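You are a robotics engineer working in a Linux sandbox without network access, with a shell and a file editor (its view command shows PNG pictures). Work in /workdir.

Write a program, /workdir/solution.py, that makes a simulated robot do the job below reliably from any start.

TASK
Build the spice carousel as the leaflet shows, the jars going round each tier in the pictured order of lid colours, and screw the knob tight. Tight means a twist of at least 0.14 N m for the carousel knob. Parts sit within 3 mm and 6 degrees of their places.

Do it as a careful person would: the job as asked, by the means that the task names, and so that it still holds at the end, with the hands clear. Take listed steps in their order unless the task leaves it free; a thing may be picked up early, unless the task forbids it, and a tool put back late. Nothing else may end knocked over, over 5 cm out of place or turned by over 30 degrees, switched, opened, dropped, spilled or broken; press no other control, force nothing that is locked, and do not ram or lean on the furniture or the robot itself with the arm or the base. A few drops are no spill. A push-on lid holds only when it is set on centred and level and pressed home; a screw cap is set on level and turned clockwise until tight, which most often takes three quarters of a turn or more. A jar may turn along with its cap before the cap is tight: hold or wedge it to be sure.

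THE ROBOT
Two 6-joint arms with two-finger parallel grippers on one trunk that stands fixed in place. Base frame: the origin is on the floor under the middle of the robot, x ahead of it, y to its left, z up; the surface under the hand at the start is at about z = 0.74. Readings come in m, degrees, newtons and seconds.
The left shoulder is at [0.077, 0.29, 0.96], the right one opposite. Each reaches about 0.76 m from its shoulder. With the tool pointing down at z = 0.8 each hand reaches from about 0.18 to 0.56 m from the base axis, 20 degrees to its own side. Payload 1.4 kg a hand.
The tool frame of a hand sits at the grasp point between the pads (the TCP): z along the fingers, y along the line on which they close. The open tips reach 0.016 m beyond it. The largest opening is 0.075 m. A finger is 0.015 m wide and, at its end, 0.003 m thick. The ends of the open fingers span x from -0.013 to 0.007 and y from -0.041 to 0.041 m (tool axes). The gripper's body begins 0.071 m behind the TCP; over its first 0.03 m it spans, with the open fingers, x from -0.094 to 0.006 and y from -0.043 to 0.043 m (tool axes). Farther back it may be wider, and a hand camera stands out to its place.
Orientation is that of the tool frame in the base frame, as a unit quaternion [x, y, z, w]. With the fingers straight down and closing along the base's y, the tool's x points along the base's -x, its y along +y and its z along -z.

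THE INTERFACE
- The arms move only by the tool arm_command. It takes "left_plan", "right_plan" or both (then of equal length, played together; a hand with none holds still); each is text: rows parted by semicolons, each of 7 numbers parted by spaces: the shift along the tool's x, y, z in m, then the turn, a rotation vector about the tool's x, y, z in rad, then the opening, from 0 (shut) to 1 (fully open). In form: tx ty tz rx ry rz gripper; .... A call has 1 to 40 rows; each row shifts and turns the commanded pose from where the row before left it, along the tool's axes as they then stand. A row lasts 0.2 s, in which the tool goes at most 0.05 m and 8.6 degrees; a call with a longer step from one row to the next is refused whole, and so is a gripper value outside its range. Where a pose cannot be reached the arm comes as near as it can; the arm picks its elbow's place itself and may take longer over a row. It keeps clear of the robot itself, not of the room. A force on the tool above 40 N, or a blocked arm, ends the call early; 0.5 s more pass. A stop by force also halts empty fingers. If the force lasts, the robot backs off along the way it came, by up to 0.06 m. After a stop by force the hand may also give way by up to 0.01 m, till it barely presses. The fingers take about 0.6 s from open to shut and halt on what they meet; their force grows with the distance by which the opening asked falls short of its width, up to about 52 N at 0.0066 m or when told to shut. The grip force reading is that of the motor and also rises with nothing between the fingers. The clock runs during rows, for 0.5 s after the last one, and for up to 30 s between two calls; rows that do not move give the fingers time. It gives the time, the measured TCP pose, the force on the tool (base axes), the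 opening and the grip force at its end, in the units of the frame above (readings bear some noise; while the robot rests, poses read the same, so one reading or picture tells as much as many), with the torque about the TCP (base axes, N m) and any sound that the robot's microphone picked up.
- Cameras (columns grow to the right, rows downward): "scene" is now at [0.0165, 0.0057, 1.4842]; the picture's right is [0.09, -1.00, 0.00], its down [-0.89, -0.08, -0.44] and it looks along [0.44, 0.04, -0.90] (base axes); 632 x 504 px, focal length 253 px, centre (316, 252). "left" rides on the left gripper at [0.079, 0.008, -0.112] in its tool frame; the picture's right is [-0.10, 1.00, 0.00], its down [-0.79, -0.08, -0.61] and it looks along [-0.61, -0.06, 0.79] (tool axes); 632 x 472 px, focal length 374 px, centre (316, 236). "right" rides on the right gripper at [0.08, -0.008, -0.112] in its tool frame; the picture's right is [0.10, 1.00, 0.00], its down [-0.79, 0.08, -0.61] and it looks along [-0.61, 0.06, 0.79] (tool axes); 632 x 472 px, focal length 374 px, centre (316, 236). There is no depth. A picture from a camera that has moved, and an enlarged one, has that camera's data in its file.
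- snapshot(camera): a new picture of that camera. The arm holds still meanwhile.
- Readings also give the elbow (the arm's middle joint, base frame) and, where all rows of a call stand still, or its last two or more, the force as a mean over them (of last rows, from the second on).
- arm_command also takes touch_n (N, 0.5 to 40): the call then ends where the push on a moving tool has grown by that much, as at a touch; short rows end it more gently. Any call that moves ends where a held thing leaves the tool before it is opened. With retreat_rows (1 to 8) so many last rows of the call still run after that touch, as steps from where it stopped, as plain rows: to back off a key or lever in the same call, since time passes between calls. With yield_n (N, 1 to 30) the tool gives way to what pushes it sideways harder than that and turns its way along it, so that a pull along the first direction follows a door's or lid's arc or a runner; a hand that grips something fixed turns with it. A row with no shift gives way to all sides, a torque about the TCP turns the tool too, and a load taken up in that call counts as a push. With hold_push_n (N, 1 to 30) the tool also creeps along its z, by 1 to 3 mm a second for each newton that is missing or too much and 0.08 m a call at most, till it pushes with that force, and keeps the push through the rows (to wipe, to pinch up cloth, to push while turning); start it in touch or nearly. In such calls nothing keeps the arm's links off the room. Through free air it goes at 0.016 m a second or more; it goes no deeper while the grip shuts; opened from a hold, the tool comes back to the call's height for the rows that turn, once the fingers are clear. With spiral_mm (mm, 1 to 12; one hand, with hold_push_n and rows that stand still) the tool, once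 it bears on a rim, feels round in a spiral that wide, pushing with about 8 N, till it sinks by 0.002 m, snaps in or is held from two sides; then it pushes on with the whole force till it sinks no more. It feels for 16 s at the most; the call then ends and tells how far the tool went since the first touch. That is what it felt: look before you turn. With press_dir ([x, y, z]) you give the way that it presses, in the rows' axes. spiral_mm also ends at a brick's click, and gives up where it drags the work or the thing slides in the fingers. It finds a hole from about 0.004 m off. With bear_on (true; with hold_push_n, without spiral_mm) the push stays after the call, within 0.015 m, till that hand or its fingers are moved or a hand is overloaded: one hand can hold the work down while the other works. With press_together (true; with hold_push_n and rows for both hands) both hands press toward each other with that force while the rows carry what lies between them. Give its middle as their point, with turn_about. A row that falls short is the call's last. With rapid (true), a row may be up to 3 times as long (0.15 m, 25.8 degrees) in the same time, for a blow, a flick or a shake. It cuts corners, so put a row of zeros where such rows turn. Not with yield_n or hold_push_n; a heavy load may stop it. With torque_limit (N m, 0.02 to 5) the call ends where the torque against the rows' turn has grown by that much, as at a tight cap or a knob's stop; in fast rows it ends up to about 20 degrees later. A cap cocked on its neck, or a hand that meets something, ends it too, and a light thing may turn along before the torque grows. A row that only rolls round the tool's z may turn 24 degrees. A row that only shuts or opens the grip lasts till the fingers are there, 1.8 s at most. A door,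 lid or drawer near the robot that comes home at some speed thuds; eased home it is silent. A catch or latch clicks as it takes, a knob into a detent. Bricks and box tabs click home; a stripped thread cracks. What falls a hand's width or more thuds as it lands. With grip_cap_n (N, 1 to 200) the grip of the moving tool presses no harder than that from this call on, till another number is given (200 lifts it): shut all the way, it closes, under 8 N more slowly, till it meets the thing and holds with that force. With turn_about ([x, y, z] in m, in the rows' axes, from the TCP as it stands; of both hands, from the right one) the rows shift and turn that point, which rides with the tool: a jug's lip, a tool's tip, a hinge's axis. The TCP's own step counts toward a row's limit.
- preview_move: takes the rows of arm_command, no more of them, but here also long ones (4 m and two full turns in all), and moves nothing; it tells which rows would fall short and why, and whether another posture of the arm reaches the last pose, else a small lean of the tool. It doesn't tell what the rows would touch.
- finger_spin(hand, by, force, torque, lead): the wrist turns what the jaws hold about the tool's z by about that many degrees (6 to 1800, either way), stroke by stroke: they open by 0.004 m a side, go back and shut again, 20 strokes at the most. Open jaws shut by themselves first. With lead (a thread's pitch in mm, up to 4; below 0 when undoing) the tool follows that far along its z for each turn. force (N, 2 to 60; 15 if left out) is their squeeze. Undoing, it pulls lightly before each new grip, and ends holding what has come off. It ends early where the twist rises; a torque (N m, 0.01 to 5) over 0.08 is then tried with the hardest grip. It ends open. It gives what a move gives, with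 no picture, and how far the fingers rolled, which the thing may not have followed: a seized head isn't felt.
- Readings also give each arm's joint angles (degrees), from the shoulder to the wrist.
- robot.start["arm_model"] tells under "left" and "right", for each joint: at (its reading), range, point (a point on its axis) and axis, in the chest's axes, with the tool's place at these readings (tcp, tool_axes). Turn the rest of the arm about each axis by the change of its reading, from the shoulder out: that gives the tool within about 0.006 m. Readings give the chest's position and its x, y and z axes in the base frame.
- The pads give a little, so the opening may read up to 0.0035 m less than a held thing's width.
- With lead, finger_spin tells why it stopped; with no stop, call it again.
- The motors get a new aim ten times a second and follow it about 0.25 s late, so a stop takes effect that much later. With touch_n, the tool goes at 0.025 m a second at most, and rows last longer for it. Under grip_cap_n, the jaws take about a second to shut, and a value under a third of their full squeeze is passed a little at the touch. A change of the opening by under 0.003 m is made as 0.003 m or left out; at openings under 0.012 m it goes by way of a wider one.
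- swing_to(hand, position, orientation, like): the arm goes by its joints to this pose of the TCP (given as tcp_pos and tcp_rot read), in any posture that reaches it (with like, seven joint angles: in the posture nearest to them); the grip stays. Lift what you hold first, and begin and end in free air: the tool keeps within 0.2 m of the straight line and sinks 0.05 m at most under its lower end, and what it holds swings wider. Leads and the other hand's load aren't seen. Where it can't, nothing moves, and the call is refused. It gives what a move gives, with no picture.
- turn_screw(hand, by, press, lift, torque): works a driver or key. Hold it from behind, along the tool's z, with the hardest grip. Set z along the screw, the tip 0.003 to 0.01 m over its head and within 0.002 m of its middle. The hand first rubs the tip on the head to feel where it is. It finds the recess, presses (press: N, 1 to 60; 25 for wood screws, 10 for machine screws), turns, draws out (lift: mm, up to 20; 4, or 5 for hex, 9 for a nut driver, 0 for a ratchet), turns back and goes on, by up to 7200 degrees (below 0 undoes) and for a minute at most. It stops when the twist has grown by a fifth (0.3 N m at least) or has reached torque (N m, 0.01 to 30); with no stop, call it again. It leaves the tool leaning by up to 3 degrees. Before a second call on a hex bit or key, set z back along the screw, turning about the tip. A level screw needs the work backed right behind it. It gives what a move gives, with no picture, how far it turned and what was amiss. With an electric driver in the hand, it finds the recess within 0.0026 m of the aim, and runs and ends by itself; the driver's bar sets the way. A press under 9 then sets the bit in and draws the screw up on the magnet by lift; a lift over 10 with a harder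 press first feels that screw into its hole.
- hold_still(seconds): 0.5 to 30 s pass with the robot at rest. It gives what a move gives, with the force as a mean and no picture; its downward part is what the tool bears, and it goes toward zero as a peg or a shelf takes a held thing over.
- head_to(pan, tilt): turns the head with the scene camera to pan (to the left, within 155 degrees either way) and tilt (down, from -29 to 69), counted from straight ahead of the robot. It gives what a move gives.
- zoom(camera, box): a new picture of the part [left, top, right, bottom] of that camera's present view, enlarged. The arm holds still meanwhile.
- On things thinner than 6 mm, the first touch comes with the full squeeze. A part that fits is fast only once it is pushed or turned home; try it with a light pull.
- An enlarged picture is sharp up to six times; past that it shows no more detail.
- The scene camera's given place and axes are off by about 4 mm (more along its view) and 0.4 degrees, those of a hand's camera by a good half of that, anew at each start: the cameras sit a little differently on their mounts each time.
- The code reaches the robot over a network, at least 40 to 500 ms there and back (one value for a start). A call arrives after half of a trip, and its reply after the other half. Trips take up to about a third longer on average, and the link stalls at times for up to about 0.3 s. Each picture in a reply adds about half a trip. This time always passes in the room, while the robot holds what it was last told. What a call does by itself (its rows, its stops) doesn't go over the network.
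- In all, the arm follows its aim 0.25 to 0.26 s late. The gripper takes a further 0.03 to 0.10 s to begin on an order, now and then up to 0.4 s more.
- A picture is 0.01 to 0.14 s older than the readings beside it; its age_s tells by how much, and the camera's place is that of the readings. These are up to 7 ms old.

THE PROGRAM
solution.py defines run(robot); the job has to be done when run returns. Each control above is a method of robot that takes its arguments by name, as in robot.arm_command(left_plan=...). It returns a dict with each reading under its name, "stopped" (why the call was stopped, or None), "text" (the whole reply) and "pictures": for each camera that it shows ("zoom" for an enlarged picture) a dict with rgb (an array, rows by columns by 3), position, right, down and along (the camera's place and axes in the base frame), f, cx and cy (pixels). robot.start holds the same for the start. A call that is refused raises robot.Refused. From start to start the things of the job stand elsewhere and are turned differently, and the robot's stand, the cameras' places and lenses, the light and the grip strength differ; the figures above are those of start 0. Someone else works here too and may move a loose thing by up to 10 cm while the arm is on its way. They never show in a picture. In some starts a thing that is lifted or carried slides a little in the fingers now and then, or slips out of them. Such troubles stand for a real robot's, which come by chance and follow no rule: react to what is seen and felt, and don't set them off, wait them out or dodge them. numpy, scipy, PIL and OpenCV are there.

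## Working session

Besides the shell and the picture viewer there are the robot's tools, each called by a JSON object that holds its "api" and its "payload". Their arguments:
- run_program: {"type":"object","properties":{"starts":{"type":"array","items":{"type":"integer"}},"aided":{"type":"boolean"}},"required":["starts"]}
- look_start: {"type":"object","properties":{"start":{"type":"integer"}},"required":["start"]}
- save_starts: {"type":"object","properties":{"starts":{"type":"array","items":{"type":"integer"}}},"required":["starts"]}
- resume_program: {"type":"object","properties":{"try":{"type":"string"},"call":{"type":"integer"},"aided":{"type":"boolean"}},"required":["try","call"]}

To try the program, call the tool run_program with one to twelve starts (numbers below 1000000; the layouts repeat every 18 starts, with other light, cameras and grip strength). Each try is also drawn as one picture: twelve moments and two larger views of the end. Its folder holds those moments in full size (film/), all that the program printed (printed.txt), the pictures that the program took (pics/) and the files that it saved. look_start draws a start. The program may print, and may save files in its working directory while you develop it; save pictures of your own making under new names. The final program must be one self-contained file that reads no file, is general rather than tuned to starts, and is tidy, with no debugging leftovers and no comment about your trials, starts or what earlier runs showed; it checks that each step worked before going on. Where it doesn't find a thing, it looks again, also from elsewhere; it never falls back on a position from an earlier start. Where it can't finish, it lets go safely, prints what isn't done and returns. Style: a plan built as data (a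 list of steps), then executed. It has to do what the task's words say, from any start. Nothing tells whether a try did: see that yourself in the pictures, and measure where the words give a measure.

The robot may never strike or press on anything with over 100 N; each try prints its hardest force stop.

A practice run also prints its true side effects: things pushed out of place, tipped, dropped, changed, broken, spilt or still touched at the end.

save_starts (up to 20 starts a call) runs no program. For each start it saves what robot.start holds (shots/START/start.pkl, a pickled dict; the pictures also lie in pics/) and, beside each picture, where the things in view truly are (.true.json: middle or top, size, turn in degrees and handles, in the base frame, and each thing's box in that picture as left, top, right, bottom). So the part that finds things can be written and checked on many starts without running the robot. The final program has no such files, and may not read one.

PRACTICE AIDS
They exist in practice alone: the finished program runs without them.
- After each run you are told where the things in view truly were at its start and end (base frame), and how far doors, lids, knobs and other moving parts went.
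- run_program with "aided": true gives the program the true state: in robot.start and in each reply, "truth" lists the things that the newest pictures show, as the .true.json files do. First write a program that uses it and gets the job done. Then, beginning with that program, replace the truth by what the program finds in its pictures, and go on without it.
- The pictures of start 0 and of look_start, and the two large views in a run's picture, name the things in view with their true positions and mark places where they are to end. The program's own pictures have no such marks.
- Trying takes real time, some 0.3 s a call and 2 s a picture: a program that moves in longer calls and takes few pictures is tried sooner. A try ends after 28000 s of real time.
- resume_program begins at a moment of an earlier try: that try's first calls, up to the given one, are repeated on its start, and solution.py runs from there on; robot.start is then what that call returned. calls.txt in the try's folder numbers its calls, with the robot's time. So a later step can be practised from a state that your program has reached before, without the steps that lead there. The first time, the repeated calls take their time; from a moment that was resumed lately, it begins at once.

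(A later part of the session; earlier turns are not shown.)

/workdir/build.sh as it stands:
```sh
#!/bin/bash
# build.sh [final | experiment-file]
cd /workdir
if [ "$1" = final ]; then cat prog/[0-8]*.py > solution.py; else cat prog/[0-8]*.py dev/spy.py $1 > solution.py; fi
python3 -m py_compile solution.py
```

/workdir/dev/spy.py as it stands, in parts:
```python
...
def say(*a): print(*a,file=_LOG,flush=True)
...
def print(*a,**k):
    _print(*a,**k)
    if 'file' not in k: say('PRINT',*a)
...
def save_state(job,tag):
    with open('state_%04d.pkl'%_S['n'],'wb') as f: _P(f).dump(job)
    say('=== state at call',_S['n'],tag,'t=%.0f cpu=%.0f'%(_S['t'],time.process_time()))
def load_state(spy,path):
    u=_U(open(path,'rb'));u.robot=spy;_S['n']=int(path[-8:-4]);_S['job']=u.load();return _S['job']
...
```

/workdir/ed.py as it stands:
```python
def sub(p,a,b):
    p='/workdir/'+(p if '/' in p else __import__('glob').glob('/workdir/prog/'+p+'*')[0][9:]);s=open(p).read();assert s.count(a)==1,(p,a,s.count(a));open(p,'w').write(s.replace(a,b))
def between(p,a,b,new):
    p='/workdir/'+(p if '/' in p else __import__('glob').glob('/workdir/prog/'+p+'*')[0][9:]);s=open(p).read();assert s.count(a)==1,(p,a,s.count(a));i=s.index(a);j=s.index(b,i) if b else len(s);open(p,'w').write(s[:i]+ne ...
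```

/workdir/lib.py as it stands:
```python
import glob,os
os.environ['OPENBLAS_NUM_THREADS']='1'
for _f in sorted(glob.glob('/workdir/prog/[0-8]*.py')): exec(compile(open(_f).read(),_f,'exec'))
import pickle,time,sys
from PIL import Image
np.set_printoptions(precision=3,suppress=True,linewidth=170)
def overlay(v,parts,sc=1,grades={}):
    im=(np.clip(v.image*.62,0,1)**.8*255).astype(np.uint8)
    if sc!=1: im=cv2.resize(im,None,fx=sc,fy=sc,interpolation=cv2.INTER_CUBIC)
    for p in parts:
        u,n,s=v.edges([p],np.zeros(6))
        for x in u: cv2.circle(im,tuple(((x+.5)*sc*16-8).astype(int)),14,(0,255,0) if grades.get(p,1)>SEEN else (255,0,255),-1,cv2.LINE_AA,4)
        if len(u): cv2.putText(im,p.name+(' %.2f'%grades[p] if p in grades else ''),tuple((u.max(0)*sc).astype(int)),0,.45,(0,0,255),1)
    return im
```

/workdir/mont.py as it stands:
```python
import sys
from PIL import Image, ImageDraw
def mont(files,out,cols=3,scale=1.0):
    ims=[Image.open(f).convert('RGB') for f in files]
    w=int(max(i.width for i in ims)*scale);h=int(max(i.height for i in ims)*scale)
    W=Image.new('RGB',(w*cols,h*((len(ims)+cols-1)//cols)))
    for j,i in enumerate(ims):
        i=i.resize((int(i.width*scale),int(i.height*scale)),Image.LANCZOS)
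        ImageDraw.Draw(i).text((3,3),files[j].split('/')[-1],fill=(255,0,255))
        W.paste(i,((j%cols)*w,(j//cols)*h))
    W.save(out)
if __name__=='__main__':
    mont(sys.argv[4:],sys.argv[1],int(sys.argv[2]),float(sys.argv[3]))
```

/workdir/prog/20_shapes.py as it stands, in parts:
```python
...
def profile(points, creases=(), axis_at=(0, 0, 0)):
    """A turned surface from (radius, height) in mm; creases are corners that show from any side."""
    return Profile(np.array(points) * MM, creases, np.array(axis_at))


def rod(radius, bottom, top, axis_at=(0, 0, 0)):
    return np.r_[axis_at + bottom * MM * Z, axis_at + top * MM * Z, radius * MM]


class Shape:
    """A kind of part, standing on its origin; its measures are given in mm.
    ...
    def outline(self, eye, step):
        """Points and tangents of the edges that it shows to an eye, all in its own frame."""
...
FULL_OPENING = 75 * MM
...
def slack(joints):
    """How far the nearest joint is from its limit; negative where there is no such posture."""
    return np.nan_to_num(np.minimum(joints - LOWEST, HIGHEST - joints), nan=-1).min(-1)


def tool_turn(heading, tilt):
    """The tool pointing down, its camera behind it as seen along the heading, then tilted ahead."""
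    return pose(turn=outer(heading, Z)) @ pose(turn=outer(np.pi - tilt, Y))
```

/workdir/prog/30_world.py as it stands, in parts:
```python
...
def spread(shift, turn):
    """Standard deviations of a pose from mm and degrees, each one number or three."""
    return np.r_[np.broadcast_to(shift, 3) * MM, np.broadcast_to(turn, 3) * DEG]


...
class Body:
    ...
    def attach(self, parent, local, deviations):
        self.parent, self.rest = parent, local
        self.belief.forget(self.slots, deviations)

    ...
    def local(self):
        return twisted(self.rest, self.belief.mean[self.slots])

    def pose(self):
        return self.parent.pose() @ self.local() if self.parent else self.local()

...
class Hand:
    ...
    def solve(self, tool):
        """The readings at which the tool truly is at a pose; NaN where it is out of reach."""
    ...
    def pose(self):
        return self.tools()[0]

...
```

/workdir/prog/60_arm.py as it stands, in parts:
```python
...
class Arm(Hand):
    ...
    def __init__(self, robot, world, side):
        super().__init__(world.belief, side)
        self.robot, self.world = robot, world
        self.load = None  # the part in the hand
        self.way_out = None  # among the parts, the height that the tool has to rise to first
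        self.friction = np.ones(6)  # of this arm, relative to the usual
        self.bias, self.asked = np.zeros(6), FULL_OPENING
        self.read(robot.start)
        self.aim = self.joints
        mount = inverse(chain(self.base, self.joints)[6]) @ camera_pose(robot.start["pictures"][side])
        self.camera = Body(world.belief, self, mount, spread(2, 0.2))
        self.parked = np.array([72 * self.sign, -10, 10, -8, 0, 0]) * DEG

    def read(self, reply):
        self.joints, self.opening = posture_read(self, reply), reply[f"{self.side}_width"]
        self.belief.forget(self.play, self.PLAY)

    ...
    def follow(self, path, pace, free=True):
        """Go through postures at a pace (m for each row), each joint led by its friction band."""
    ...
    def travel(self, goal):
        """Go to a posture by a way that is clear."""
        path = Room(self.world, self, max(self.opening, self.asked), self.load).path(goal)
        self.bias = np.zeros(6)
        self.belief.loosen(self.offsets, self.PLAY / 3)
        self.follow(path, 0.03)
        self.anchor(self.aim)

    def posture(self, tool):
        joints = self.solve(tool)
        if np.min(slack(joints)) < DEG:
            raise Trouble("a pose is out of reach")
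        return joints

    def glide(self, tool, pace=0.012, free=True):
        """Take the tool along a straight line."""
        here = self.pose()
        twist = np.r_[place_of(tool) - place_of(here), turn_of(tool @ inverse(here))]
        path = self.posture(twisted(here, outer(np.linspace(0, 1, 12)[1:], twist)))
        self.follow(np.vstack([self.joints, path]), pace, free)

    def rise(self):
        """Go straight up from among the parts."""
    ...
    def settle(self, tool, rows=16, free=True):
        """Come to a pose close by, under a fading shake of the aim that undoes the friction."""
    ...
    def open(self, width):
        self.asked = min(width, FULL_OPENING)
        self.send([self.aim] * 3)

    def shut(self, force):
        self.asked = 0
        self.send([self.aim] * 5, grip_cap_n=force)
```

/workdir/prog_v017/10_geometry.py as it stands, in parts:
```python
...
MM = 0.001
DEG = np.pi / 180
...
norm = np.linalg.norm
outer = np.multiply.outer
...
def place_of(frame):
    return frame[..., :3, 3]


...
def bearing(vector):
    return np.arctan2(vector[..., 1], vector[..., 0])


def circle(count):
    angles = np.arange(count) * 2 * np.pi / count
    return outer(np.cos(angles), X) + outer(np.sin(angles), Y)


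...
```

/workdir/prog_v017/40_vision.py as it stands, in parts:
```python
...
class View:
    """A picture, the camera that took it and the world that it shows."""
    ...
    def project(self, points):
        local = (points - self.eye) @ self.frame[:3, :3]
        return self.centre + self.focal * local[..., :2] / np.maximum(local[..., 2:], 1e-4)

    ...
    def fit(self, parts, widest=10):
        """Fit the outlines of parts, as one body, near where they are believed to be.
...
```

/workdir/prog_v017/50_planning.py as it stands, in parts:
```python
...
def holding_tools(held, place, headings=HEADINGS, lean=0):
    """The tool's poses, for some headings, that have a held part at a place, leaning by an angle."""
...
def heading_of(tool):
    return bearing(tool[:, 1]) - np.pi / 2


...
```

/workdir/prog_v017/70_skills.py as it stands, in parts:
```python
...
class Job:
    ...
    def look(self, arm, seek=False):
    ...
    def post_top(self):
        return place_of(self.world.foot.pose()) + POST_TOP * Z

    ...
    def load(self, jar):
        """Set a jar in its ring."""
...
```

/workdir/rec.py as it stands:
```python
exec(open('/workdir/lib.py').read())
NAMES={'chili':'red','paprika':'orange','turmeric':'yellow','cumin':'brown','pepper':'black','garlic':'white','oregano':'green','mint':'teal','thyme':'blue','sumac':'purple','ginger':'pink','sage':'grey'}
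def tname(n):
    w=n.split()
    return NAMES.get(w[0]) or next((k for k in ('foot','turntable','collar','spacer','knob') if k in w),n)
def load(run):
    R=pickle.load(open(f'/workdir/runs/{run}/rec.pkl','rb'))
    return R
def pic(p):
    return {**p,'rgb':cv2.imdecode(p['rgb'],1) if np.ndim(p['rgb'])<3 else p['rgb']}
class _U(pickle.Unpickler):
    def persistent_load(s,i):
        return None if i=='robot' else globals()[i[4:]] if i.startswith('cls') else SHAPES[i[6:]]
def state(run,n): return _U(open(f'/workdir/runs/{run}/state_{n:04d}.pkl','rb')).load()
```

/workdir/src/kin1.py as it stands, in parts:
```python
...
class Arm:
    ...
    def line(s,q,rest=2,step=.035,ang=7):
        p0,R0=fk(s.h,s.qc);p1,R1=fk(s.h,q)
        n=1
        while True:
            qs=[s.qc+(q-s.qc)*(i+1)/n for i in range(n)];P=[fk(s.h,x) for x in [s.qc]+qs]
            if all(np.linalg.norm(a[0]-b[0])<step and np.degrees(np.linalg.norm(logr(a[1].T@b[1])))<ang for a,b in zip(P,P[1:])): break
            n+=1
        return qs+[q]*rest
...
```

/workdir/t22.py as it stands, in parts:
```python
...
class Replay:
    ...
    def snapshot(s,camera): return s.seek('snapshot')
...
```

View /workdir/runs/018_start5/film.png

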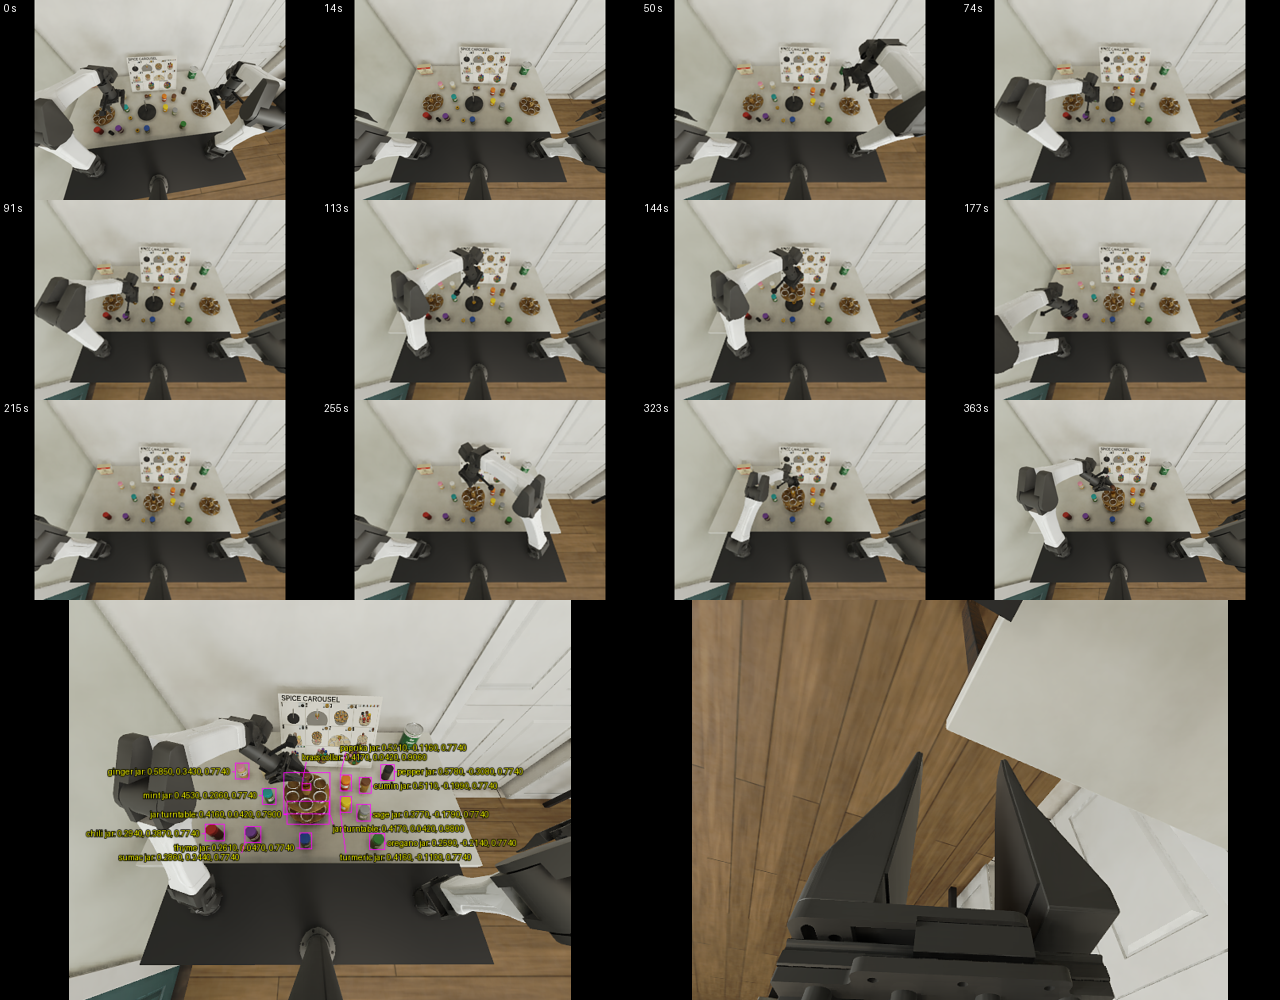

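```bash
cd /workdir; python3 - <<'EOF'
import pickle
R=pickle.load(open('runs/018_start5/rec.pkl','rb'))
for n,name,k,r in R[-28:]:
    if r.get('truth') and name=='snapshot':
        T=r['truth'];T=T['things'] if isinstance(T,dict) else T
        print(n,name,[t['name'] for t in T if 'jar' not in t['name']],len(T))
print(R[-1][3]['truth'] if isinstance(R[-1][3]['truth'],dict) and 0 else type(R[-1][3]['truth']))
EOF
sed -n 278,314p runs/018_start5/dev.txt | grep -v belief-truth | cut -c1-230; ls runs/018_start5/ov_01[5-7]*; python3 mont.py pics/m.jpg 2 0.8 runs/018_start5/ov_0155.jpg runs/018_start5/ov_0172.jpg runs/018_start5/ov_0173.jpg runs/018_start5/ov_0177.jpg
```

```text
150 snapshot ['carousel foot', 'brass collar', 'brass collar', 'spacer tube'] 16
153 snapshot ['carousel foot', 'brass collar', 'brass collar', 'spacer tube'] 16
155 snapshot ['carousel foot', 'brass collar', 'brass collar', 'spacer tube'] 16
158 snapshot ['carousel foot', 'brass collar', 'brass collar', 'spacer tube'] 16
161 snapshot ['carousel foot', 'brass collar', 'brass collar', 'spacer tube'] 16
163 snapshot ['carousel foot', 'brass collar', 'brass collar', 'spacer tube'] 16
166 snapshot ['carousel foot', 'brass collar', 'brass collar', 'spacer tube'] 16
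169 snapshot ['carousel foot', 'brass collar', 'brass collar', 'spacer tube'] 16
172 snapshot ['carousel foot', 'brass collar', 'brass collar', 'spacer tube'] 16
177 snapshot ['carousel foot', 'brass collar', 'brass collar', 'spacer tube'] 16
<class 'list'>
stance tilt -45.956308218343075 head 80.11303724605486
#159 337.8s arm_command {'left_plan': 37} F[-1.4, -0.1, -1.2] T[0.0, -0.04, 0.0] w31.8 g26 
      follow left q [-16.4   25.58  -1.49 -33.   -43.09  95.99] err [-0.01  0.01  0.12 -0.17  0.39 -0.13] mm [ 0.23  0.49 -1.6 ] fric [0.95 1.01 0.81 0.98 1.06 0.99]
#160 338.6s swing_to {'hand': 'left'} F[-0.4, -0.4, -0.7] T[0.01, -0.01, -0.01] w31.8 g26 
#161 view left: turntable 1.00 orange 0.95 blue 0.92 brown 0.97 knob 0.91 yellow 0.95 grey 0.89 | missing []
#162 340.9s arm_command {'left_plan': 6} F[1.0, 0.4, 0.2] T[0.02, -0.02, 0.0] w31.8 g26 
      follow left q [-16.68  26.19   1.3  -36.79 -44.31  96.33] err [ 0.05 -0.03 -0.12  0.26  0.56  0.  ] mm [ 0.43  1.12 -0.79] fric [0.95 1.01 0.81 0.98 1.06 0.99]
#163 view left: turntable 0.99 orange 0.97 blue 0.91 brown 0.96 knob 0.95 yellow 0.95 grey 0.87 | missing []
#164 view scene: turntable 0.97 turntable 1.00 yellow 0.97 orange 0.96 teal 0.99 knob 0.82 collar 0.96 foot 1.00 | missing []
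#165 345.8s arm_command {'left_plan': 17, 'rapid': True} F[-0.2, 0.0, -0.8] T[0.03, 0.01, 0.03] w31.8 g26 
      settle left err [-0.11  0.23  0.05 -0.28  0.16  0.11] mm [ 0.4  -0.6  -2.06] bias [-0.03  0.12  0.04 -0.12  0.13  0.08]
#166 view left: turntable 1.00 orange 0.95 blue 0.91 yellow 0.95 knob 0.92 brown 0.95 grey 0.92 | missing []
#167 view scene: turntable 0.96 turntable 1.00 yellow 0.98 orange 0.97 knob 0.80 teal 0.98 collar 0.98 foot 1.00 | missing []
#168 350.7s arm_command {'left_plan': 17, 'rapid': True} F[2.3, -0.7, 0.2] T[0.05, 0.0, 0.01] w31.8 g26 
      settle left err [ 0.09 -0.1  -0.14  0.05  0.12 -0.04] mm [0.79 0.63 1.03] bias [-0.01  0.08 -0.02 -0.09  0.23  0.08]
#169 view left: turntable 0.99 orange 0.96 blue 0.91 yellow 0.94 brown 0.94 knob 0.85 grey 0.91 | missing []
#170 view scene: turntable 0.98 turntable 0.99 yellow 0.98 orange 0.97 teal 0.98 knob 0.79 collar 0.94 foot 0.93 | missing []
#171 355.6s arm_command {'left_plan': 17, 'rapid': True} F[-0.4, -0.8, -2.2] T[0.04, 0.0, 0.03] w31.8 g26 
      settle left err [-0.01  0.06  0.08  0.09  0.04 -0.13] mm [-0.62  0.16 -0.94] bias [ 0.01  0.12  0.03 -0.04  0.29  0.03]
#172 view left: turntable 0.99 orange 0.96 blue 0.80 yellow 0.93 brown 0.95 knob 0.92 grey 0.97 | missing []
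#173 view scene: turntable 0.96 turntable 0.99 yellow 0.98 orange 0.97 knob 0.82 teal 0.97 collar 0.94 foot 1.00 | missing []
=== state at call 173 above t=356 cpu=41
TELL above {'name': 'carousel foot', 'centre': [0.416, 0.042, 0.834], 'yaw': -94.0, 'tilt': 0, 'foot_top_z': [0.74, 0.927]} belief [415.88  46.08 957.42]
#175 362.4s arm_command {'left_plan': 25, 'rapid': True} F[2.9, 0.9, 1.1] T[0.03, 0.1, -0.06] w31.8 g25 
      settle left err [ 0.04 -0.33 -0.31  0.42 -0.85  0.22] mm [-0.44 -1.06  5.55] bias [ 0.01  0.12  0.03 -0.04  0.29  0.03]
TELL down {'name': 'carousel foot', 'centre': [0.416, 0.042, 0.834], 'yaw': -94.0, 'tilt': 0, 'foot_top_z': [0.74, 0.927]} belief [415.84  44.81 950.  ]
#177 view left: turntable 0.99 orange 0.97 blue 0.89 yellow 0.92 brown 0.95 knob 0.89 grey 0.98 | missing []
runs/018_start5/ov_0150.jpg
runs/018_start5/ov_0151.jpg
runs/018_start5/ov_0153.jpg
runs/018_start5/ov_0155.jpg
runs/018_start5/ov_0158.jpg
runs/018_start5/ov_0161.jpg
runs/018_start5/ov_0163.jpg
runs/018_start5/ov_0164.jpg
runs/018_start5/ov_0166.jpg
runs/018_start5/ov_0167.jpg
runs/018_start5/ov_0169.jpg
runs/018_start5/ov_0170.jpg
runs/018_start5/ov_0172.jpg
runs/018_start5/ov_0173.jpg
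runs/018_start5/ov_0177.jpg
```

View /workdir/pics/m.jpg

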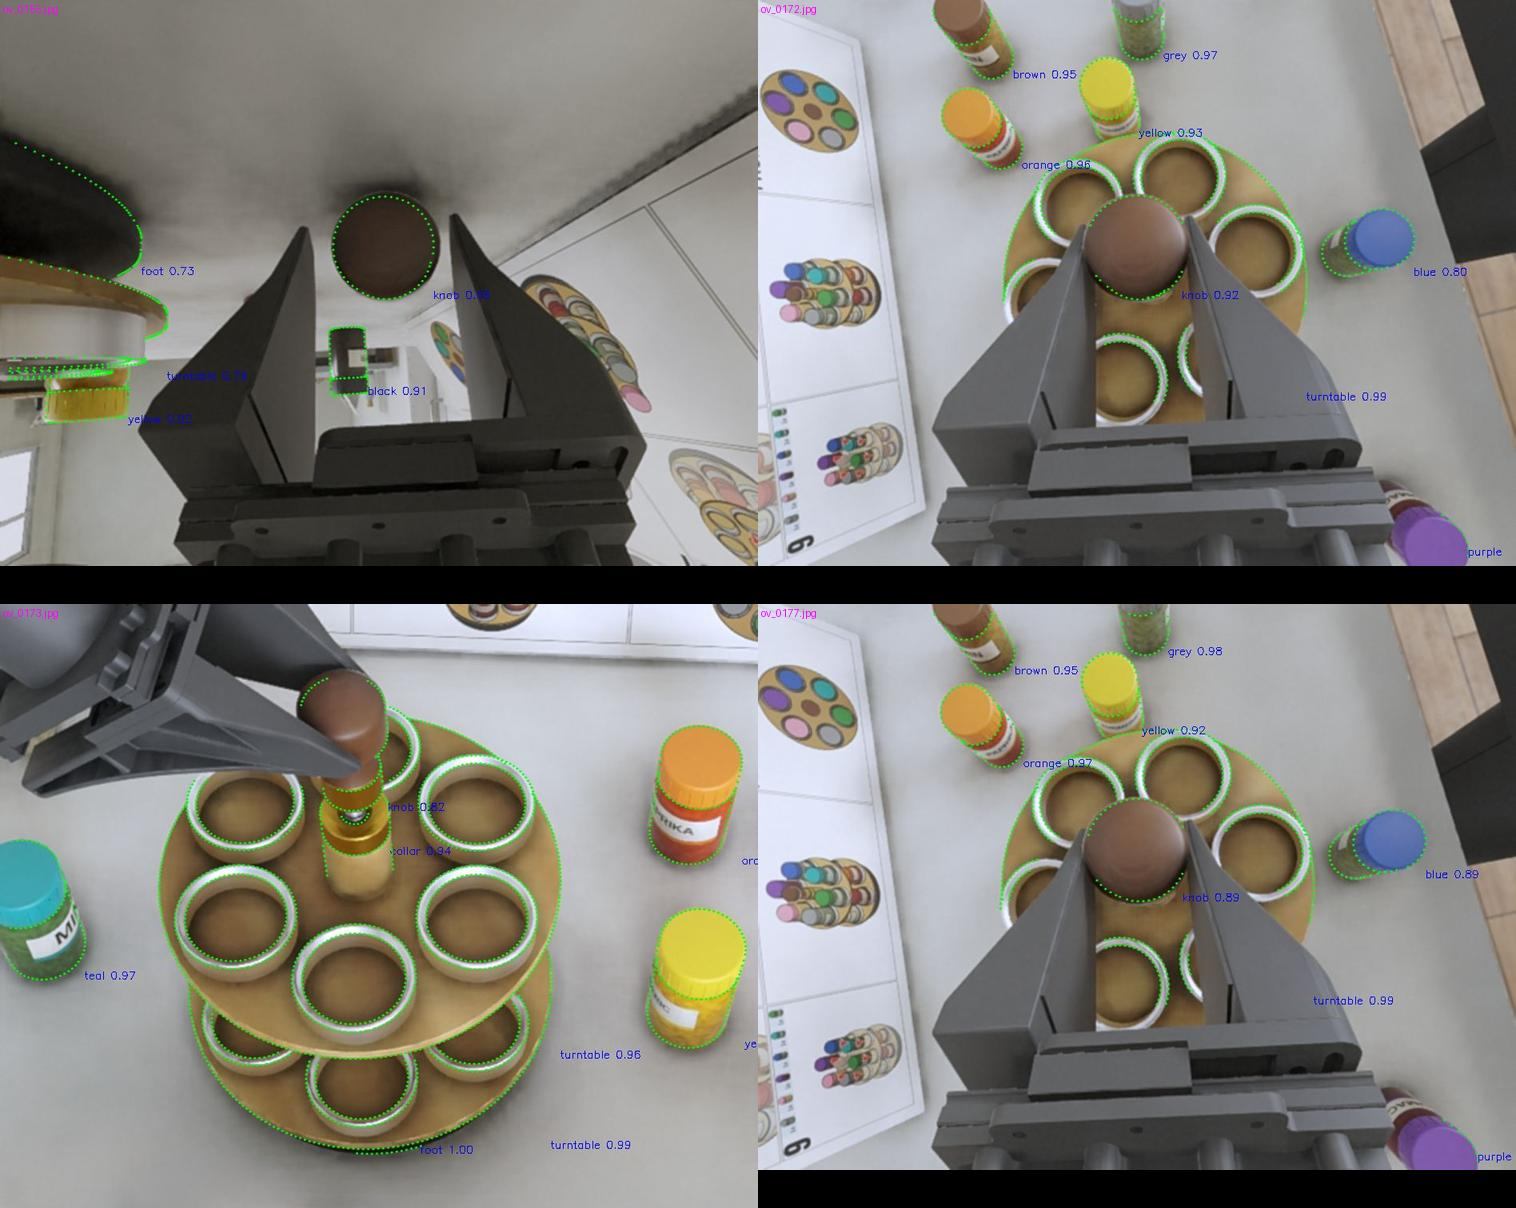

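```bash
cd /workdir; cat > dev/x6.py <<'EOF'
def tell(job,arm,tag):
    job.robot.snapshot(camera=arm.side)
    T=_S['truth'];T=T['things'] if isinstance(T,dict) else T
    say('TELL',tag,len(T),*[{k:v for k,v in t.items() if k not in('box','size')} for t in T if 'knob' in t['name'] or 'foot' in t['name']],'head %.1f'%(heading_of(arm.pose())/DEG),'z %.1f'%(arm.pose()[2,3]/MM))
def experiment(robot):
    job = load_state(robot,'/workdir/runs/018_start5/state_0177.pkl')
    arm=job.arms[0];knob=arm.load;held=knob.local()
    robot.head_to(pan=150,tilt=-20);robot.snapshot(camera='scene');robot.snapshot(camera='right')
    tell(job,arm,'begin')
    h0=heading_of(arm.pose());z=knob.pose()[2,3]
    def tools(hs,z): return holding_tools(held,np.r_[job.post_top()[:2],z],hs)
    hs=h0+np.arange(-90,91,5)*DEG
    sl=slack(arm.solve(tools(hs,z)));say((hs/DEG).round(),(sl/DEG).round())
    ok=hs[sl>5*DEG];hi=ok.max();lo=max(ok.min(),hi-70*DEG);say(hi/DEG,lo/DEG)
    for i in range(8):
        arm.follow(np.vstack([arm.joints,arm.posture(tools(np.linspace(heading_of(arm.pose()),lo,12)[1:],z-3*MM))]),0.012,False)
        z=(arm.pose()@held)[2,3]
        tell(job,arm,'stroke %d z %.1f'%(i,z/MM))
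        arm.open(0.042)
        arm.follow(np.vstack([arm.joints,arm.posture(tools(np.linspace(lo,hi,12)[1:],z))]),0.015,False)
        tell(job,arm,'back')
        arm.shut(30)
        z=(arm.pose()@held)[2,3]
    save_state(job,'end')
EOF
./build.sh dev/x6.py
```

```text
(no output)
```

{"api": "resume_program", "payload": {"try": "runs/018_start5", "call": 177, "aided": true}}

```text
start 5: the program ran to its end; ended at 378 s after 10 calls; force stops 0; side effects: sc knob is still touched; picture: runs/019_start5/film.png
truly, at the start (base frame, m): carousel foot middle [0.416, 0.042, 0.834], turned -94.0 degrees; jar turntable middle [0.43, 0.39, 0.76], turned -90.0 degrees; brass collar middle [0.269, 0.121, 0.746], turned -101.0 degrees; jar turntable middle [0.398, -0.421, 0.76], turned 146.0 degrees; brass collar middle [0.376, 0.177, 0.746], turned 70.0 degrees; spacer tube middle [0.27, 0.302, 0.765], turned -108.0 degrees; chili jar middle [0.294, 0.387, 0.774], turned -166.0 degrees; paprika jar middle [0.521, -0.116, 0.774], turned -142.0 degrees; turmeric jar middle [0.416, -0.11, 0.774], turned -176.0 degrees; cumin jar middle [0.511, -0.199, 0.774], turned 129.0 degrees; pepper jar middle [0.578, -0.308, 0.774], turned 95.0 degrees; garlic jar middle [0.588, 0.237, 0.774], turned 60.0 degrees; oregano jar middle [0.259, -0.214, 0.774], turned -27.0 degrees; mint jar middle [0.453, 0.206, 0.774], turned -1.0 degrees; thyme jar middle [0.261, 0.047, 0.774], turned -10.0 degrees; sumac jar middle [0.286, 0.244, 0.774], turned -11.0 degrees
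truly, at the end (base frame, m): jar turntable middle [0.417, 0.042, 0.88], turned -150.0 degrees; paprika jar middle [0.521, -0.116, 0.774], turned -142.0 degrees; turmeric jar middle [0.416, -0.11, 0.774], turned -176.0 degrees; cumin jar middle [0.511, -0.199, 0.774], turned 129.0 degrees; garlic jar middle [0.588, 0.237, 0.774], turned 60.0 degrees; thyme jar middle [0.261, 0.047, 0.774], turned -10.0 degrees; sumac jar middle [0.286, 0.244, 0.774], turned -11.0 degrees; sage jar middle [0.377, -0.179, 0.774], turned -48.0 degrees; carousel knob middle [0.416, 0.042, 0.95], turned 51.0 degrees; leaflet middle [0.733, -0.044, 0.873], turned -93.0 degrees
<run_path>.Trouble: a pose is out of reach
calls 187 t 377.8 cpu 1
```

```bash
cd /workdir; cut -c1-360 runs/019_start5/dev.txt | head -30
```

```text
#178 365.7s head_to {'pan': 150, 'tilt': -20} F[0.0, -0.7, -0.1] T[-0.01, 0.0, 0.03] w35.7 g0 
TELL begin 9 {'name': 'carousel knob', 'centre': [0.416, 0.042, 0.95], 'yaw': 71.0, 'tilt': 0, 'foot_top_z': [0.921, 0.979]} head 80.9 z 969.8
[ -9.  -4.   1.   6.  11.  16.  21.  26.  31.  36.  41.  46.  51.  56.  61.  66.  71.  76.  81.  86.  91.  96. 101. 106. 111. 116. 121. 126. 131. 136. 141. 146. 151. 156. 161. 166. 171.] [-57. -57. -57. -57. -57. -57. -57. -57. -57. -57. -57. -20.  -7.   1.   9.  16.  23.  27.  20.  13.   5.  -2.  -8. -15. -22. -28. -34. -40. -46. -51. -57. -61. -56. -50. -4
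90.93533779020173 60.93533779020172
#182 369.9s arm_command {'left_plan': 15} F[-2.9, 0.8, -2.6] T[-0.08, 0.02, 0.04] w31.8 g25 
      follow left q [-17.82  42.14 -24.11 -11.21 -40.91  71.7 ] err [ 0.02 -0.49  0.31  0.03 -0.38  0.18] mm [-0.98 -0.25  3.21] fric [0.95 1.01 0.81 0.98 1.06 0.99]
TELL stroke 0 z 924.3 10 {'name': 'carousel knob', 'centre': [0.416, 0.042, 0.95], 'yaw': 51.0, 'tilt': 0, 'foot_top_z': [0.921, 0.979]} head 61.4 z 970.1
#184 371.5s arm_command {'left_plan': 3} F[-2.7, 0.5, -0.9] T[0.0, 0.0, 0.01] w41.6 g0 
#185 375.5s arm_command {'left_plan': 17} F[2.4, -0.3, 0.1] T[0.03, 0.01, -0.03] w41.6 g0 
      follow left q [-18.73  17.19  13.47 -51.89 -38.4  112.62] err [-0.08 -0.29 -0.37 -0.21 -0.35  0.03] mm [ 1.13 -1.65  5.16] fric [0.95 1.01 0.81 0.98 1.06 0.99]
TELL back 10 {'name': 'carousel knob', 'centre': [0.416, 0.042, 0.95], 'yaw': 51.0, 'tilt': 0, 'foot_top_z': [0.921, 0.979]} head -268.8 z 975.2
#187 377.8s arm_command {'left_plan': 5, 'grip_cap_n': 30} F[1.7, -0.5, 1.3] T[0.05, 0.03, 0.02] w31.5 g29 
Traceback (most recent call last):
  File "solution.py", line 1728, in run
    try: (globals().get('experiment') or _real_run)(spy)
         ~~~~~~~~~~~~~~~~~~~~~~~~~~~~~~~~~~~~~~~~~~^^^^^
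  File "solution.py", line 1748, in experiment
    arm.follow(np.vstack([arm.joints,arm.posture(tools(np.linspace(heading_of(arm.pose()),lo,12)[1:],z-3*MM))]),0.012,False)
                                     ~~~~~~~~~~~^^^^^^^^^^^^^^^^^^^^^^^^^^^^^^^^^^^^^^^^^^^^^^^^^^^^^^^^^^^^^
  File "solution.py", line 1190, in posture
    raise Trouble("a pose is out of reach")
<run_path>.Trouble: a pose is out of reach

PRINT <run_path>.Trouble: a pose is out of reach
PRINT calls 187 t 377.8 cpu 1
```

```bash
cd /workdir; cat > dev/x6.py <<'EOF'
def tell(job,arm,tag):
    job.robot.snapshot(camera=arm.side)
    T=_S['truth'];T=T['things'] if isinstance(T,dict) else T
    say('TELL',tag,*[(t['name'][9:],t['centre'],t['yaw'],t['tilt'],t['size'] if tag=='begin' else '') for t in T if 'knob' in t['name'] or 'foot' in t['name']],'head %.1f'%(heading_of(arm.pose())/DEG),'z %.1f'%(arm.pose()[2,3]/MM))
def experiment(robot):
    job = load_state(robot,'/workdir/runs/018_start5/state_0177.pkl')
    arm=job.arms[0];knob=arm.load
    robot.head_to(pan=150,tilt=-20);robot.snapshot(camera='scene');robot.snapshot(camera='right')
    tell(job,arm,'begin')
    arm.load=None;knob.attach(job.world.foot,pose(.183*Z),spread(.5,.3));arm.open(.042);arm.rise()
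    top=job.post_top();out=bearing(top-place_of(arm.base))
    arm.asked=FULL_OPENING
    arm.travel(arm.posture(pose(top+.035*Z)@tool_turn(out,50*DEG)@pose(-.035*Z)));job.look(arm);save_state(job,'side')
    def tools(hs,z=0): return pose(job.post_top()+(.028+z)*Z)@tool_turn(hs,20*DEG)@pose(-16*MM*Z)
    hs=out+np.arange(-120,121,5)*DEG
    sl=slack(arm.solve(tools(hs)));say((hs/DEG).round(),(sl/DEG).round())
    ok=hs[sl>8*DEG];mid=ok.mean();hi=min(ok.max(),mid+60*DEG);lo=max(ok.min(),mid-60*DEG);say(hi/DEG,lo/DEG)
    arm.asked=.046
    arm.travel(arm.posture(tools(hi,.05)));job.look(arm);arm.glide(tools(hi));job.look(arm);arm.settle(tools(hi));save_state(job,'ready')
    for i in range(8):
        arm.shut(30)
        arm.follow(np.vstack([arm.joints,arm.posture(tools(np.linspace(hi,lo,22)[1:],-2*MM))]),0.02,False)
        tell(job,arm,'stroke %d'%i)
        arm.open(0.044)
        arm.follow(np.vstack([arm.joints,arm.posture(tools(np.linspace(lo,hi,22)[1:]))]),0.025,False)
        save_state(job,'back')
EOF
./build.sh dev/x6.py
```

```text
(no output)
```

{"api": "resume_program", "payload": {"try": "runs/018_start5", "call": 177, "aided": true}}

```text
start 5: the program ran to its end; ended at 527 s after 55 calls; force stops 0; side effects: none; picture: runs/020_start5/film.png
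truly, at the start (base frame, m): carousel foot middle [0.416, 0.042, 0.834], turned -94.0 degrees; jar turntable middle [0.43, 0.39, 0.76], turned -90.0 degrees; brass collar middle [0.269, 0.121, 0.746], turned -101.0 degrees; jar turntable middle [0.398, -0.421, 0.76], turned 146.0 degrees; brass collar middle [0.376, 0.177, 0.746], turned 70.0 degrees; spacer tube middle [0.27, 0.302, 0.765], turned -108.0 degrees; chili jar middle [0.294, 0.387, 0.774], turned -166.0 degrees; paprika jar middle [0.521, -0.116, 0.774], turned -142.0 degrees; turmeric jar middle [0.416, -0.11, 0.774], turned -176.0 degrees; cumin jar middle [0.511, -0.199, 0.774], turned 129.0 degrees; pepper jar middle [0.578, -0.308, 0.774], turned 95.0 degrees; garlic jar middle [0.588, 0.237, 0.774], turned 60.0 degrees; oregano jar middle [0.259, -0.214, 0.774], turned -27.0 degrees; mint jar middle [0.453, 0.206, 0.774], turned -1.0 degrees; thyme jar middle [0.261, 0.047, 0.774], turned -10.0 degrees; sumac jar middle [0.286, 0.244, 0.774], turned -11.0 degrees
truly, at the end (base frame, m): brass collar middle [0.417, 0.042, 0.906], turned -41.0 degrees; jar turntable middle [0.417, 0.042, 0.88], turned -150.0 degrees; paprika jar middle [0.521, -0.116, 0.774], turned -142.0 degrees; turmeric jar middle [0.416, -0.11, 0.774], turned -176.0 degrees; cumin jar middle [0.511, -0.199, 0.774], turned 129.0 degrees; pepper jar middle [0.578, -0.308, 0.774], turned 95.0 degrees; oregano jar middle [0.259, -0.214, 0.774], turned -27.0 degrees; thyme jar middle [0.261, 0.047, 0.774], turned -10.0 degrees; carousel knob middle [0.416, 0.042, 0.946], turned -167.0 degrees; leaflet middle [0.733, -0.044, 0.873], turned -93.0 degrees
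calls 232 t 527.2 cpu 2
```

```bash
cd /workdir; grep -v "belief-truth\|===" runs/020_start5/dev.txt | cut -c1-250 | head -42; grep TELL runs/020_start5/dev.txt | tail -5; ls runs/020_start5/ov*
```

```text
#178 365.7s head_to {'pan': 150, 'tilt': -20} F[0.0, 0.4, -0.2] T[0.0, 0.0, 0.01] w35.7 g0 
TELL begin ('knob', [0.416, 0.042, 0.95], 71.0, 0, [0.033, 0.033, 0.058]) head 80.9 z 969.8
#182 367.7s arm_command {'left_plan': 3} F[2.5, -0.7, 0.4] T[0.04, 0.05, -0.03] w41.6 g0 
#183 369.7s arm_command {'left_plan': 7} F[-0.1, -1.2, -1.1] T[-0.01, 0.02, 0.03] w41.6 g0 
      follow left q [-17.74  23.5   -1.3  -34.   -40.92  97.92] err [-0.04 -0.22  0.09 -0.11 -0.01  0.07] mm [-0.28 -0.21  1.18] fric [0.95 1.01 0.82 0.99 1.06 0.99]
#184 376.0s arm_command {'left_plan': 28} F[0.1, -0.2, -0.1] T[-0.01, 0.03, -0.03] w74.9 g0 
      follow left q [-37.9   -2.62  27.18 -77.62   2.41  -1.12] err [-0.    0.32 -0.33 -0.16 -0.18  0.17] mm [ 1.2  -1.77  0.62] fric [0.95 1.01 0.86 0.97 1.1  1.02]
#185 376.8s swing_to {'hand': 'left'} F[0.2, -0.2, -0.4] T[0.0, 0.0, 0.01] w74.9 g0 
#186 view left: turntable 0.97 knob 0.67 collar 0.98 brown 0.99 black 0.99 grey 0.97 | missing []
[-155. -150. -145. -140. -135. -130. -125. -120. -115. -110. -105. -100.  -95.  -90.  -85.  -80.  -75.  -70.  -65.  -60.  -55.  -50.  -45.  -40.  -35.  -30.  -25.  -20.  -15.  -10.   -5.   -0.    5.
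   10.   15.   20.   25.   30.   35.   40.   45.   50.   55.   60.   65.   70.   75.   80.   85.] [-17. -14. -11.  -8.  -5.  -2.   1.   4.   7.   9.  12.  14.  17.  19.  21.  23.  24.  26.  27.  28.  29.  30.  30.  30.  30.  30.  30.  29.  28.  27.  
   8.   5.   2.  -1.  -4.  -6.  -9. -12. -15. -18.]
22.036362411530877 -97.96363758846911
#187 381.3s arm_command {'left_plan': 17} F[-0.4, -0.2, -1.0] T[0.02, -0.01, 0.02] w45.8 g0 
      follow left q [-39.52  37.27 -46.12  -3.6   18.42  56.67] err [ 0.06  0.38 -0.61  0.26  0.19 -0.05] mm [ 1.29  0.31 -0.12] fric [0.97 0.98 0.78 0.93 1.06 1.02]
#188 382.2s swing_to {'hand': 'left'} F[0.5, -1.2, 0.1] T[0.04, 0.0, 0.02] w45.8 g0 
#189 view left: turntable 0.99 knob 0.65 white 0.94 teal 0.97 pink 0.97 orange 0.98 collar 0.99 | missing []
#190 385.4s arm_command {'left_plan': 11} F[0.6, -0.5, -0.9] T[0.01, 0.0, -0.01] w45.8 g0 
      follow left q [-39.71  32.65 -26.98 -18.13  18.5   56.8 ] err [-0.11 -0.01 -0.03  0.07  0.13  0.03] mm [-0.42 -0.25  0.19] fric [0.97 0.98 0.78 0.94 1.06 1.02]
#191 view left: turntable 0.96 knob 0.63 orange 0.98 pink 1.00 teal 0.99 white 0.90 collar 1.00 | missing []
#192 389.8s arm_command {'left_plan': 17, 'rapid': True} F[0.8, -1.9, 0.2] T[0.01, 0.05, 0.0] w45.8 g0 
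      settle left err [ 0.03 -0.2   0.25 -0.18  0.04  0.01] mm [0.07 0.39 0.31] bias [ 0.01 -0.1   0.12 -0.09 -0.02  0.01]
#193 392.2s arm_command {'left_plan': 5, 'grip_cap_n': 30} F[0.8, -0.5, -0.5] T[0.05, 0.05, 0.05] w31.5 g27 
#194 399.3s arm_command {'left_plan': 31} F[-0.9, 0.5, 0.5] T[-0.03, -0.02, 0.07] w31.5 g26 
      follow left q [-34.74  33.28 -27.88 -17.06 -17.02 -65.02] err [ 0.04  0.29 -0.92  0.83  0.01  0.12] mm [0.03 0.33 1.9 ] fric [0.97 0.98 0.78 0.94 1.06 1.02]
TELL stroke 0 ('foot', [0.416, 0.042, 0.834], -94.0, 0, '') ('knob', [0.416, 0.042, 0.949], -50.0, 0, '') head -97.8 z 970.4
#196 400.9s arm_command {'left_plan': 3} F[-0.2, -0.1, -0.6] T[0.01, 0.04, -0.01] w43.7 g0 
#197 407.3s arm_command {'left_plan': 29} F[-1.7, 1.7, -1.9] T[0.04, -0.01, -0.02] w43.7 g0 
      follow left q [-39.71  32.38 -26.59 -18.48  18.5   56.57] err [-0.04 -0.26  0.35 -0.26  0.14 -0.23] mm [-0.18  0.4   0.4 ] fric [0.97 0.98 0.78 0.94 1.06 1.02]
#198 409.4s arm_command {'left_plan': 5, 'grip_cap_n': 30} F[0.4, -1.0, 1.2] T[-0.02, 0.0, -0.04] w31.8 g28 
#199 416.2s arm_command {'left_plan': 31} F[1.5, -1.4, 1.2] T[0.01, 0.09, 0.06] w31.8 g29 
      follow left q [-34.76  32.93 -27.3  -17.6  -17.26 -64.99] err [ 0.02 -0.07 -0.34  0.29 -0.24  0.14] mm [-0.45 -0.45  2.03] fric [0.97 0.98 0.78 0.94 1.06 1.02]
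TELL stroke 1 ('foot', [0.416, 0.042, 0.834], -94.0, 0, '') ('knob', [0.416, 0.042, 0.949], -169.0, 0, '') head -97.9 z 970.4
#201 417.9s arm_command {'left_plan': 3} F[1.0, -0.7, 0.9] T[0.03, 0.01, 0.02] w43.7 g0 
#202 424.3s arm_command {'left_plan': 29} F[0.1, -0.1, -0.4] T[0.0, 0.0, 0.02] w43.7 g0 
      follow left q [-39.7   32.32 -26.41 -18.51  18.51  56.9 ] err [-0.03 -0.32  0.53 -0.28  0.16  0.1 ] mm [-0.47  0.6  -0.02] fric [0.97 0.98 0.78 0.94 1.06 1.02]
#203 426.6s arm_command {'left_plan': 5, 'grip_cap_n': 30} F[-3.4, 2.2, -0.8] T[-0.06, -0.04, -0.02] w31.5 g28 
#204 433.5s arm_command {'left_plan': 31} F[-0.6, -0.6, 0.0] T[0.04, 0.14, 0.03] w31.5 g28 
      follow left q [-34.76  32.91 -27.21 -17.71 -17.08 -64.71] err [ 0.01 -0.08 -0.25  0.18 -0.05  0.42] mm [-0.24 -0.07  1.73] fric [0.97 0.98 0.78 0.94 1.06 1.02]
TELL stroke 2 ('foot', [0.416, 0.042, 0.834], -94.0, 0, '') ('knob', [0.416, 0.042, 0.948], 71.0, 0, '') head -97.6 z 970.1
#206 435.1s arm_command {'left_plan': 3} F[-0.7, 0.5, -1.7] T[0.01, 0.03, 0.03] w43.4 g0 
#207 441.6s arm_command {'left_plan': 29} F[-3.0, 3.1, -3.3] T[-0.01, -0.03, -0.03] w43.4 g0 
TELL stroke 3 ('knob', [0.416, 0.042, 0.948], -48.0, 0, '') head -97.6 z 969.8
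TELL stroke 4 ('knob', [0.416, 0.042, 0.948], -167.0, 0, '') head -97.6 z 969.9
TELL stroke 5 ('knob', [0.416, 0.042, 0.947], 73.0, 0, '') head -97.8 z 970.3
TELL stroke 6 ('knob', [0.416, 0.042, 0.947], -47.0, 0, '') head -98.0 z 969.9
TELL stroke 7 ('knob', [0.416, 0.042, 0.946], -167.0, 0, '') head -97.8 z 972.2
runs/020_start5/ov_0186.jpg
runs/020_start5/ov_0189.jpg
runs/020_start5/ov_0191.jpg
```

```bash
cd /workdir; cat > t42.py <<'EOF'
exec(open('rec.py').read())
job=state('020_start5',186);R=load('020_start5');p=[r for r in R if r[0]==186][0][3]['pictures']['left']
w=job.world;v=View(w,job.arms[0].camera,pic(p));knob=[q for q in w.parts if q.name=='knob'][0]
im=pic(p)['rgb'];c=job.post_top();side=np.cross(Z,c-v.eye);side/=norm(side)
print('eye',v.eye-c,'knob',place_of(knob.pose())-c)
s=12
g=c+outer(np.arange(60*s,-35*s,-1)/s*MM,Z)[:,None]+outer(np.arange(-25*s,25*s)/s*MM,side)[None]
out=cv2.remap(im,v.project(g).astype(np.float32),None,cv2.INTER_CUBIC)
out=np.clip(out*1.3,0,255).astype(np.uint8)
for h in range(-25,66,5):
    y=int((60-(h-6))*s);cv2.line(out,(0,y),(40,y),(255,0,0));cv2.putText(out,str(h),(42,y+4),0,.45,(255,0,0))
for r in range(-20,21,5): cv2.line(out,((25+r)*s,0),((25+r)*s,25),(255,0,0))
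Image.fromarray(out).save('pics/k.png')
EOF
python3 t42.py
```

```text
eye [-0.129  0.101  0.07 ] knob [-0.     0.    -0.004]
```

View /workdir/pics/k.png

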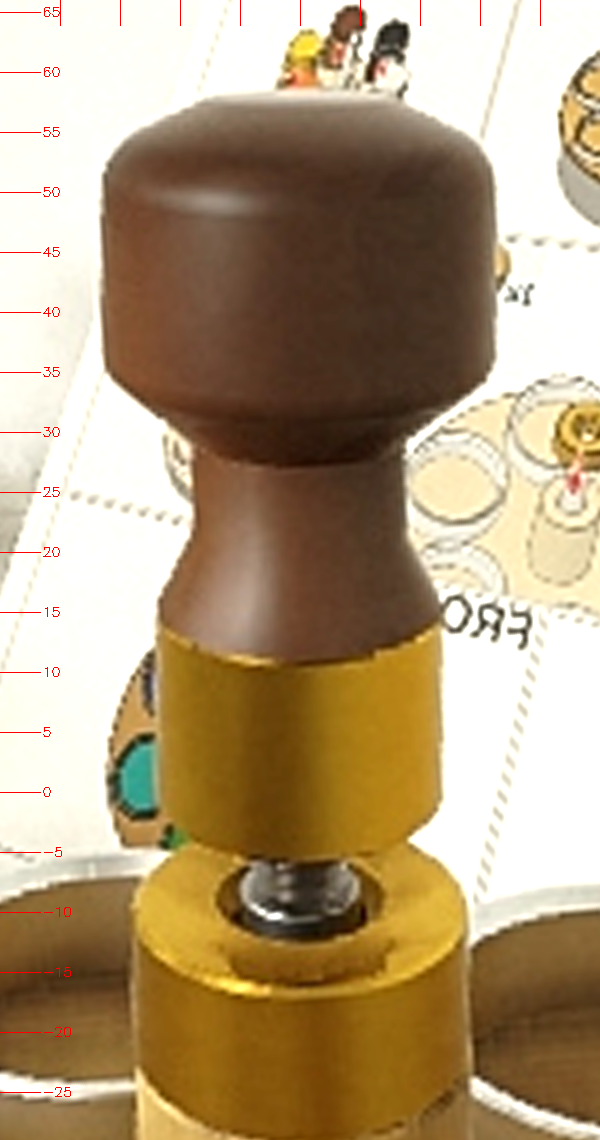

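```bash
cd /workdir; cat > /tmp/e3.py <<'EOF'
from ed import *
between('20','    "knob": Shape(','}\n\n# The leaflet','''    "knob": Shape(
        [profile([(0, 0), (11.2, 0), (11.8, 0.6), (11.8, 14), (11.3, 17), (8.9, 22), (8.7, 29), (16.3, 35.5),
                  (16.3, 51.5), (14.8, 54.5), (9, 57.3), (0, 58)], creases=(3,))],
        [rod(11.3, 0.5, 14), rod(8.2, 14, 36), rod(15.8, 36, 51.5), rod(12, 51.5, 55.5)],
        face=(56, 10, 16.3), grip=32.6, tips=33, bands=[(36, 50, 16.3), (4, 11, 11.8)]),
''')
EOF
python3 /tmp/e3.py; cat >> t42.py <<'EOF'
knob.attach(w.foot,pose(.181*Z),spread(1,.3));f=v.fit([knob]);print(f.grade,(place_of(f.frame)-c)/MM)
P,_=knob.outline(v,f.frame);ray=P-v.eye;n=np.cross(side,Z);P=v.eye+ray*((c-v.eye)@n/(ray@n))[:,None]
for x in P: cv2.circle(out,(int((25+(x-c)@side/MM)*s),int((60-(x-c)[2]/MM)*s)),2,(0,255,0),-1)
Image.fromarray(out[:950]).resize((420,665)).save('pics/k.png')
EOF
python3 t42.py; cat > dev/x7.py <<'EOF'
def tell(job,arm,tag):
    job.robot.snapshot(camera=arm.side)
    T=_S['truth'];T=T['things'] if isinstance(T,dict) else T
    say('TELL',tag,*[(t['name'][9:],t['centre'],t['yaw'],t['tilt']) for t in T if 'knob' in t['name'] or 'foot' in t['name'] or 'turntable' in t['name'] or 'collar' in t['name']],'head %.1f'%(heading_of(arm.pose())/DEG),'z %.1f'%(arm.pose()[2,3]/MM))
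def experiment(robot):
    job = load_state(robot,'/workdir/runs/020_start5/state_0232.pkl')
    arm=job.arms[0];hi,lo=22*DEG,-98*DEG
    def tools(hs,z=0): return pose(job.post_top()+(.024+z)*Z)@tool_turn(hs,20*DEG)@pose(-16*MM*Z)
    send=arm.send;stops=0
    for i in range(20):
        z=-.4*MM*min(i,14)
        arm.shut(30)
        arm.send=lambda aims:send(aims,torque_limit=0.2)
        try: arm.follow(np.vstack([arm.joints,arm.posture(tools(np.linspace(hi,lo,22)[1:],z-MM))]),0.03,False)
        except Trouble as e: say('STOP',e,_S['rec'][-2][3]['text']);stops+=1
        arm.send=send
        tell(job,arm,'stroke %d'%i)
        arm.open(0.044)
        arm.follow(np.vstack([arm.joints,arm.posture(tools(np.linspace(heading_of(arm.pose()),hi,22)[1:],z))]),0.04,False)
        if i==10: arm.send=None;del arm.send;save_state(job,'back')
        if stops==3: break
EOF
./build.sh dev/x7.py
```

```text
eye [-0.129  0.101  0.07 ] knob [-0.     0.    -0.004]
0.8376589401335788 [ 0.084 -0.254 -6.444]
```

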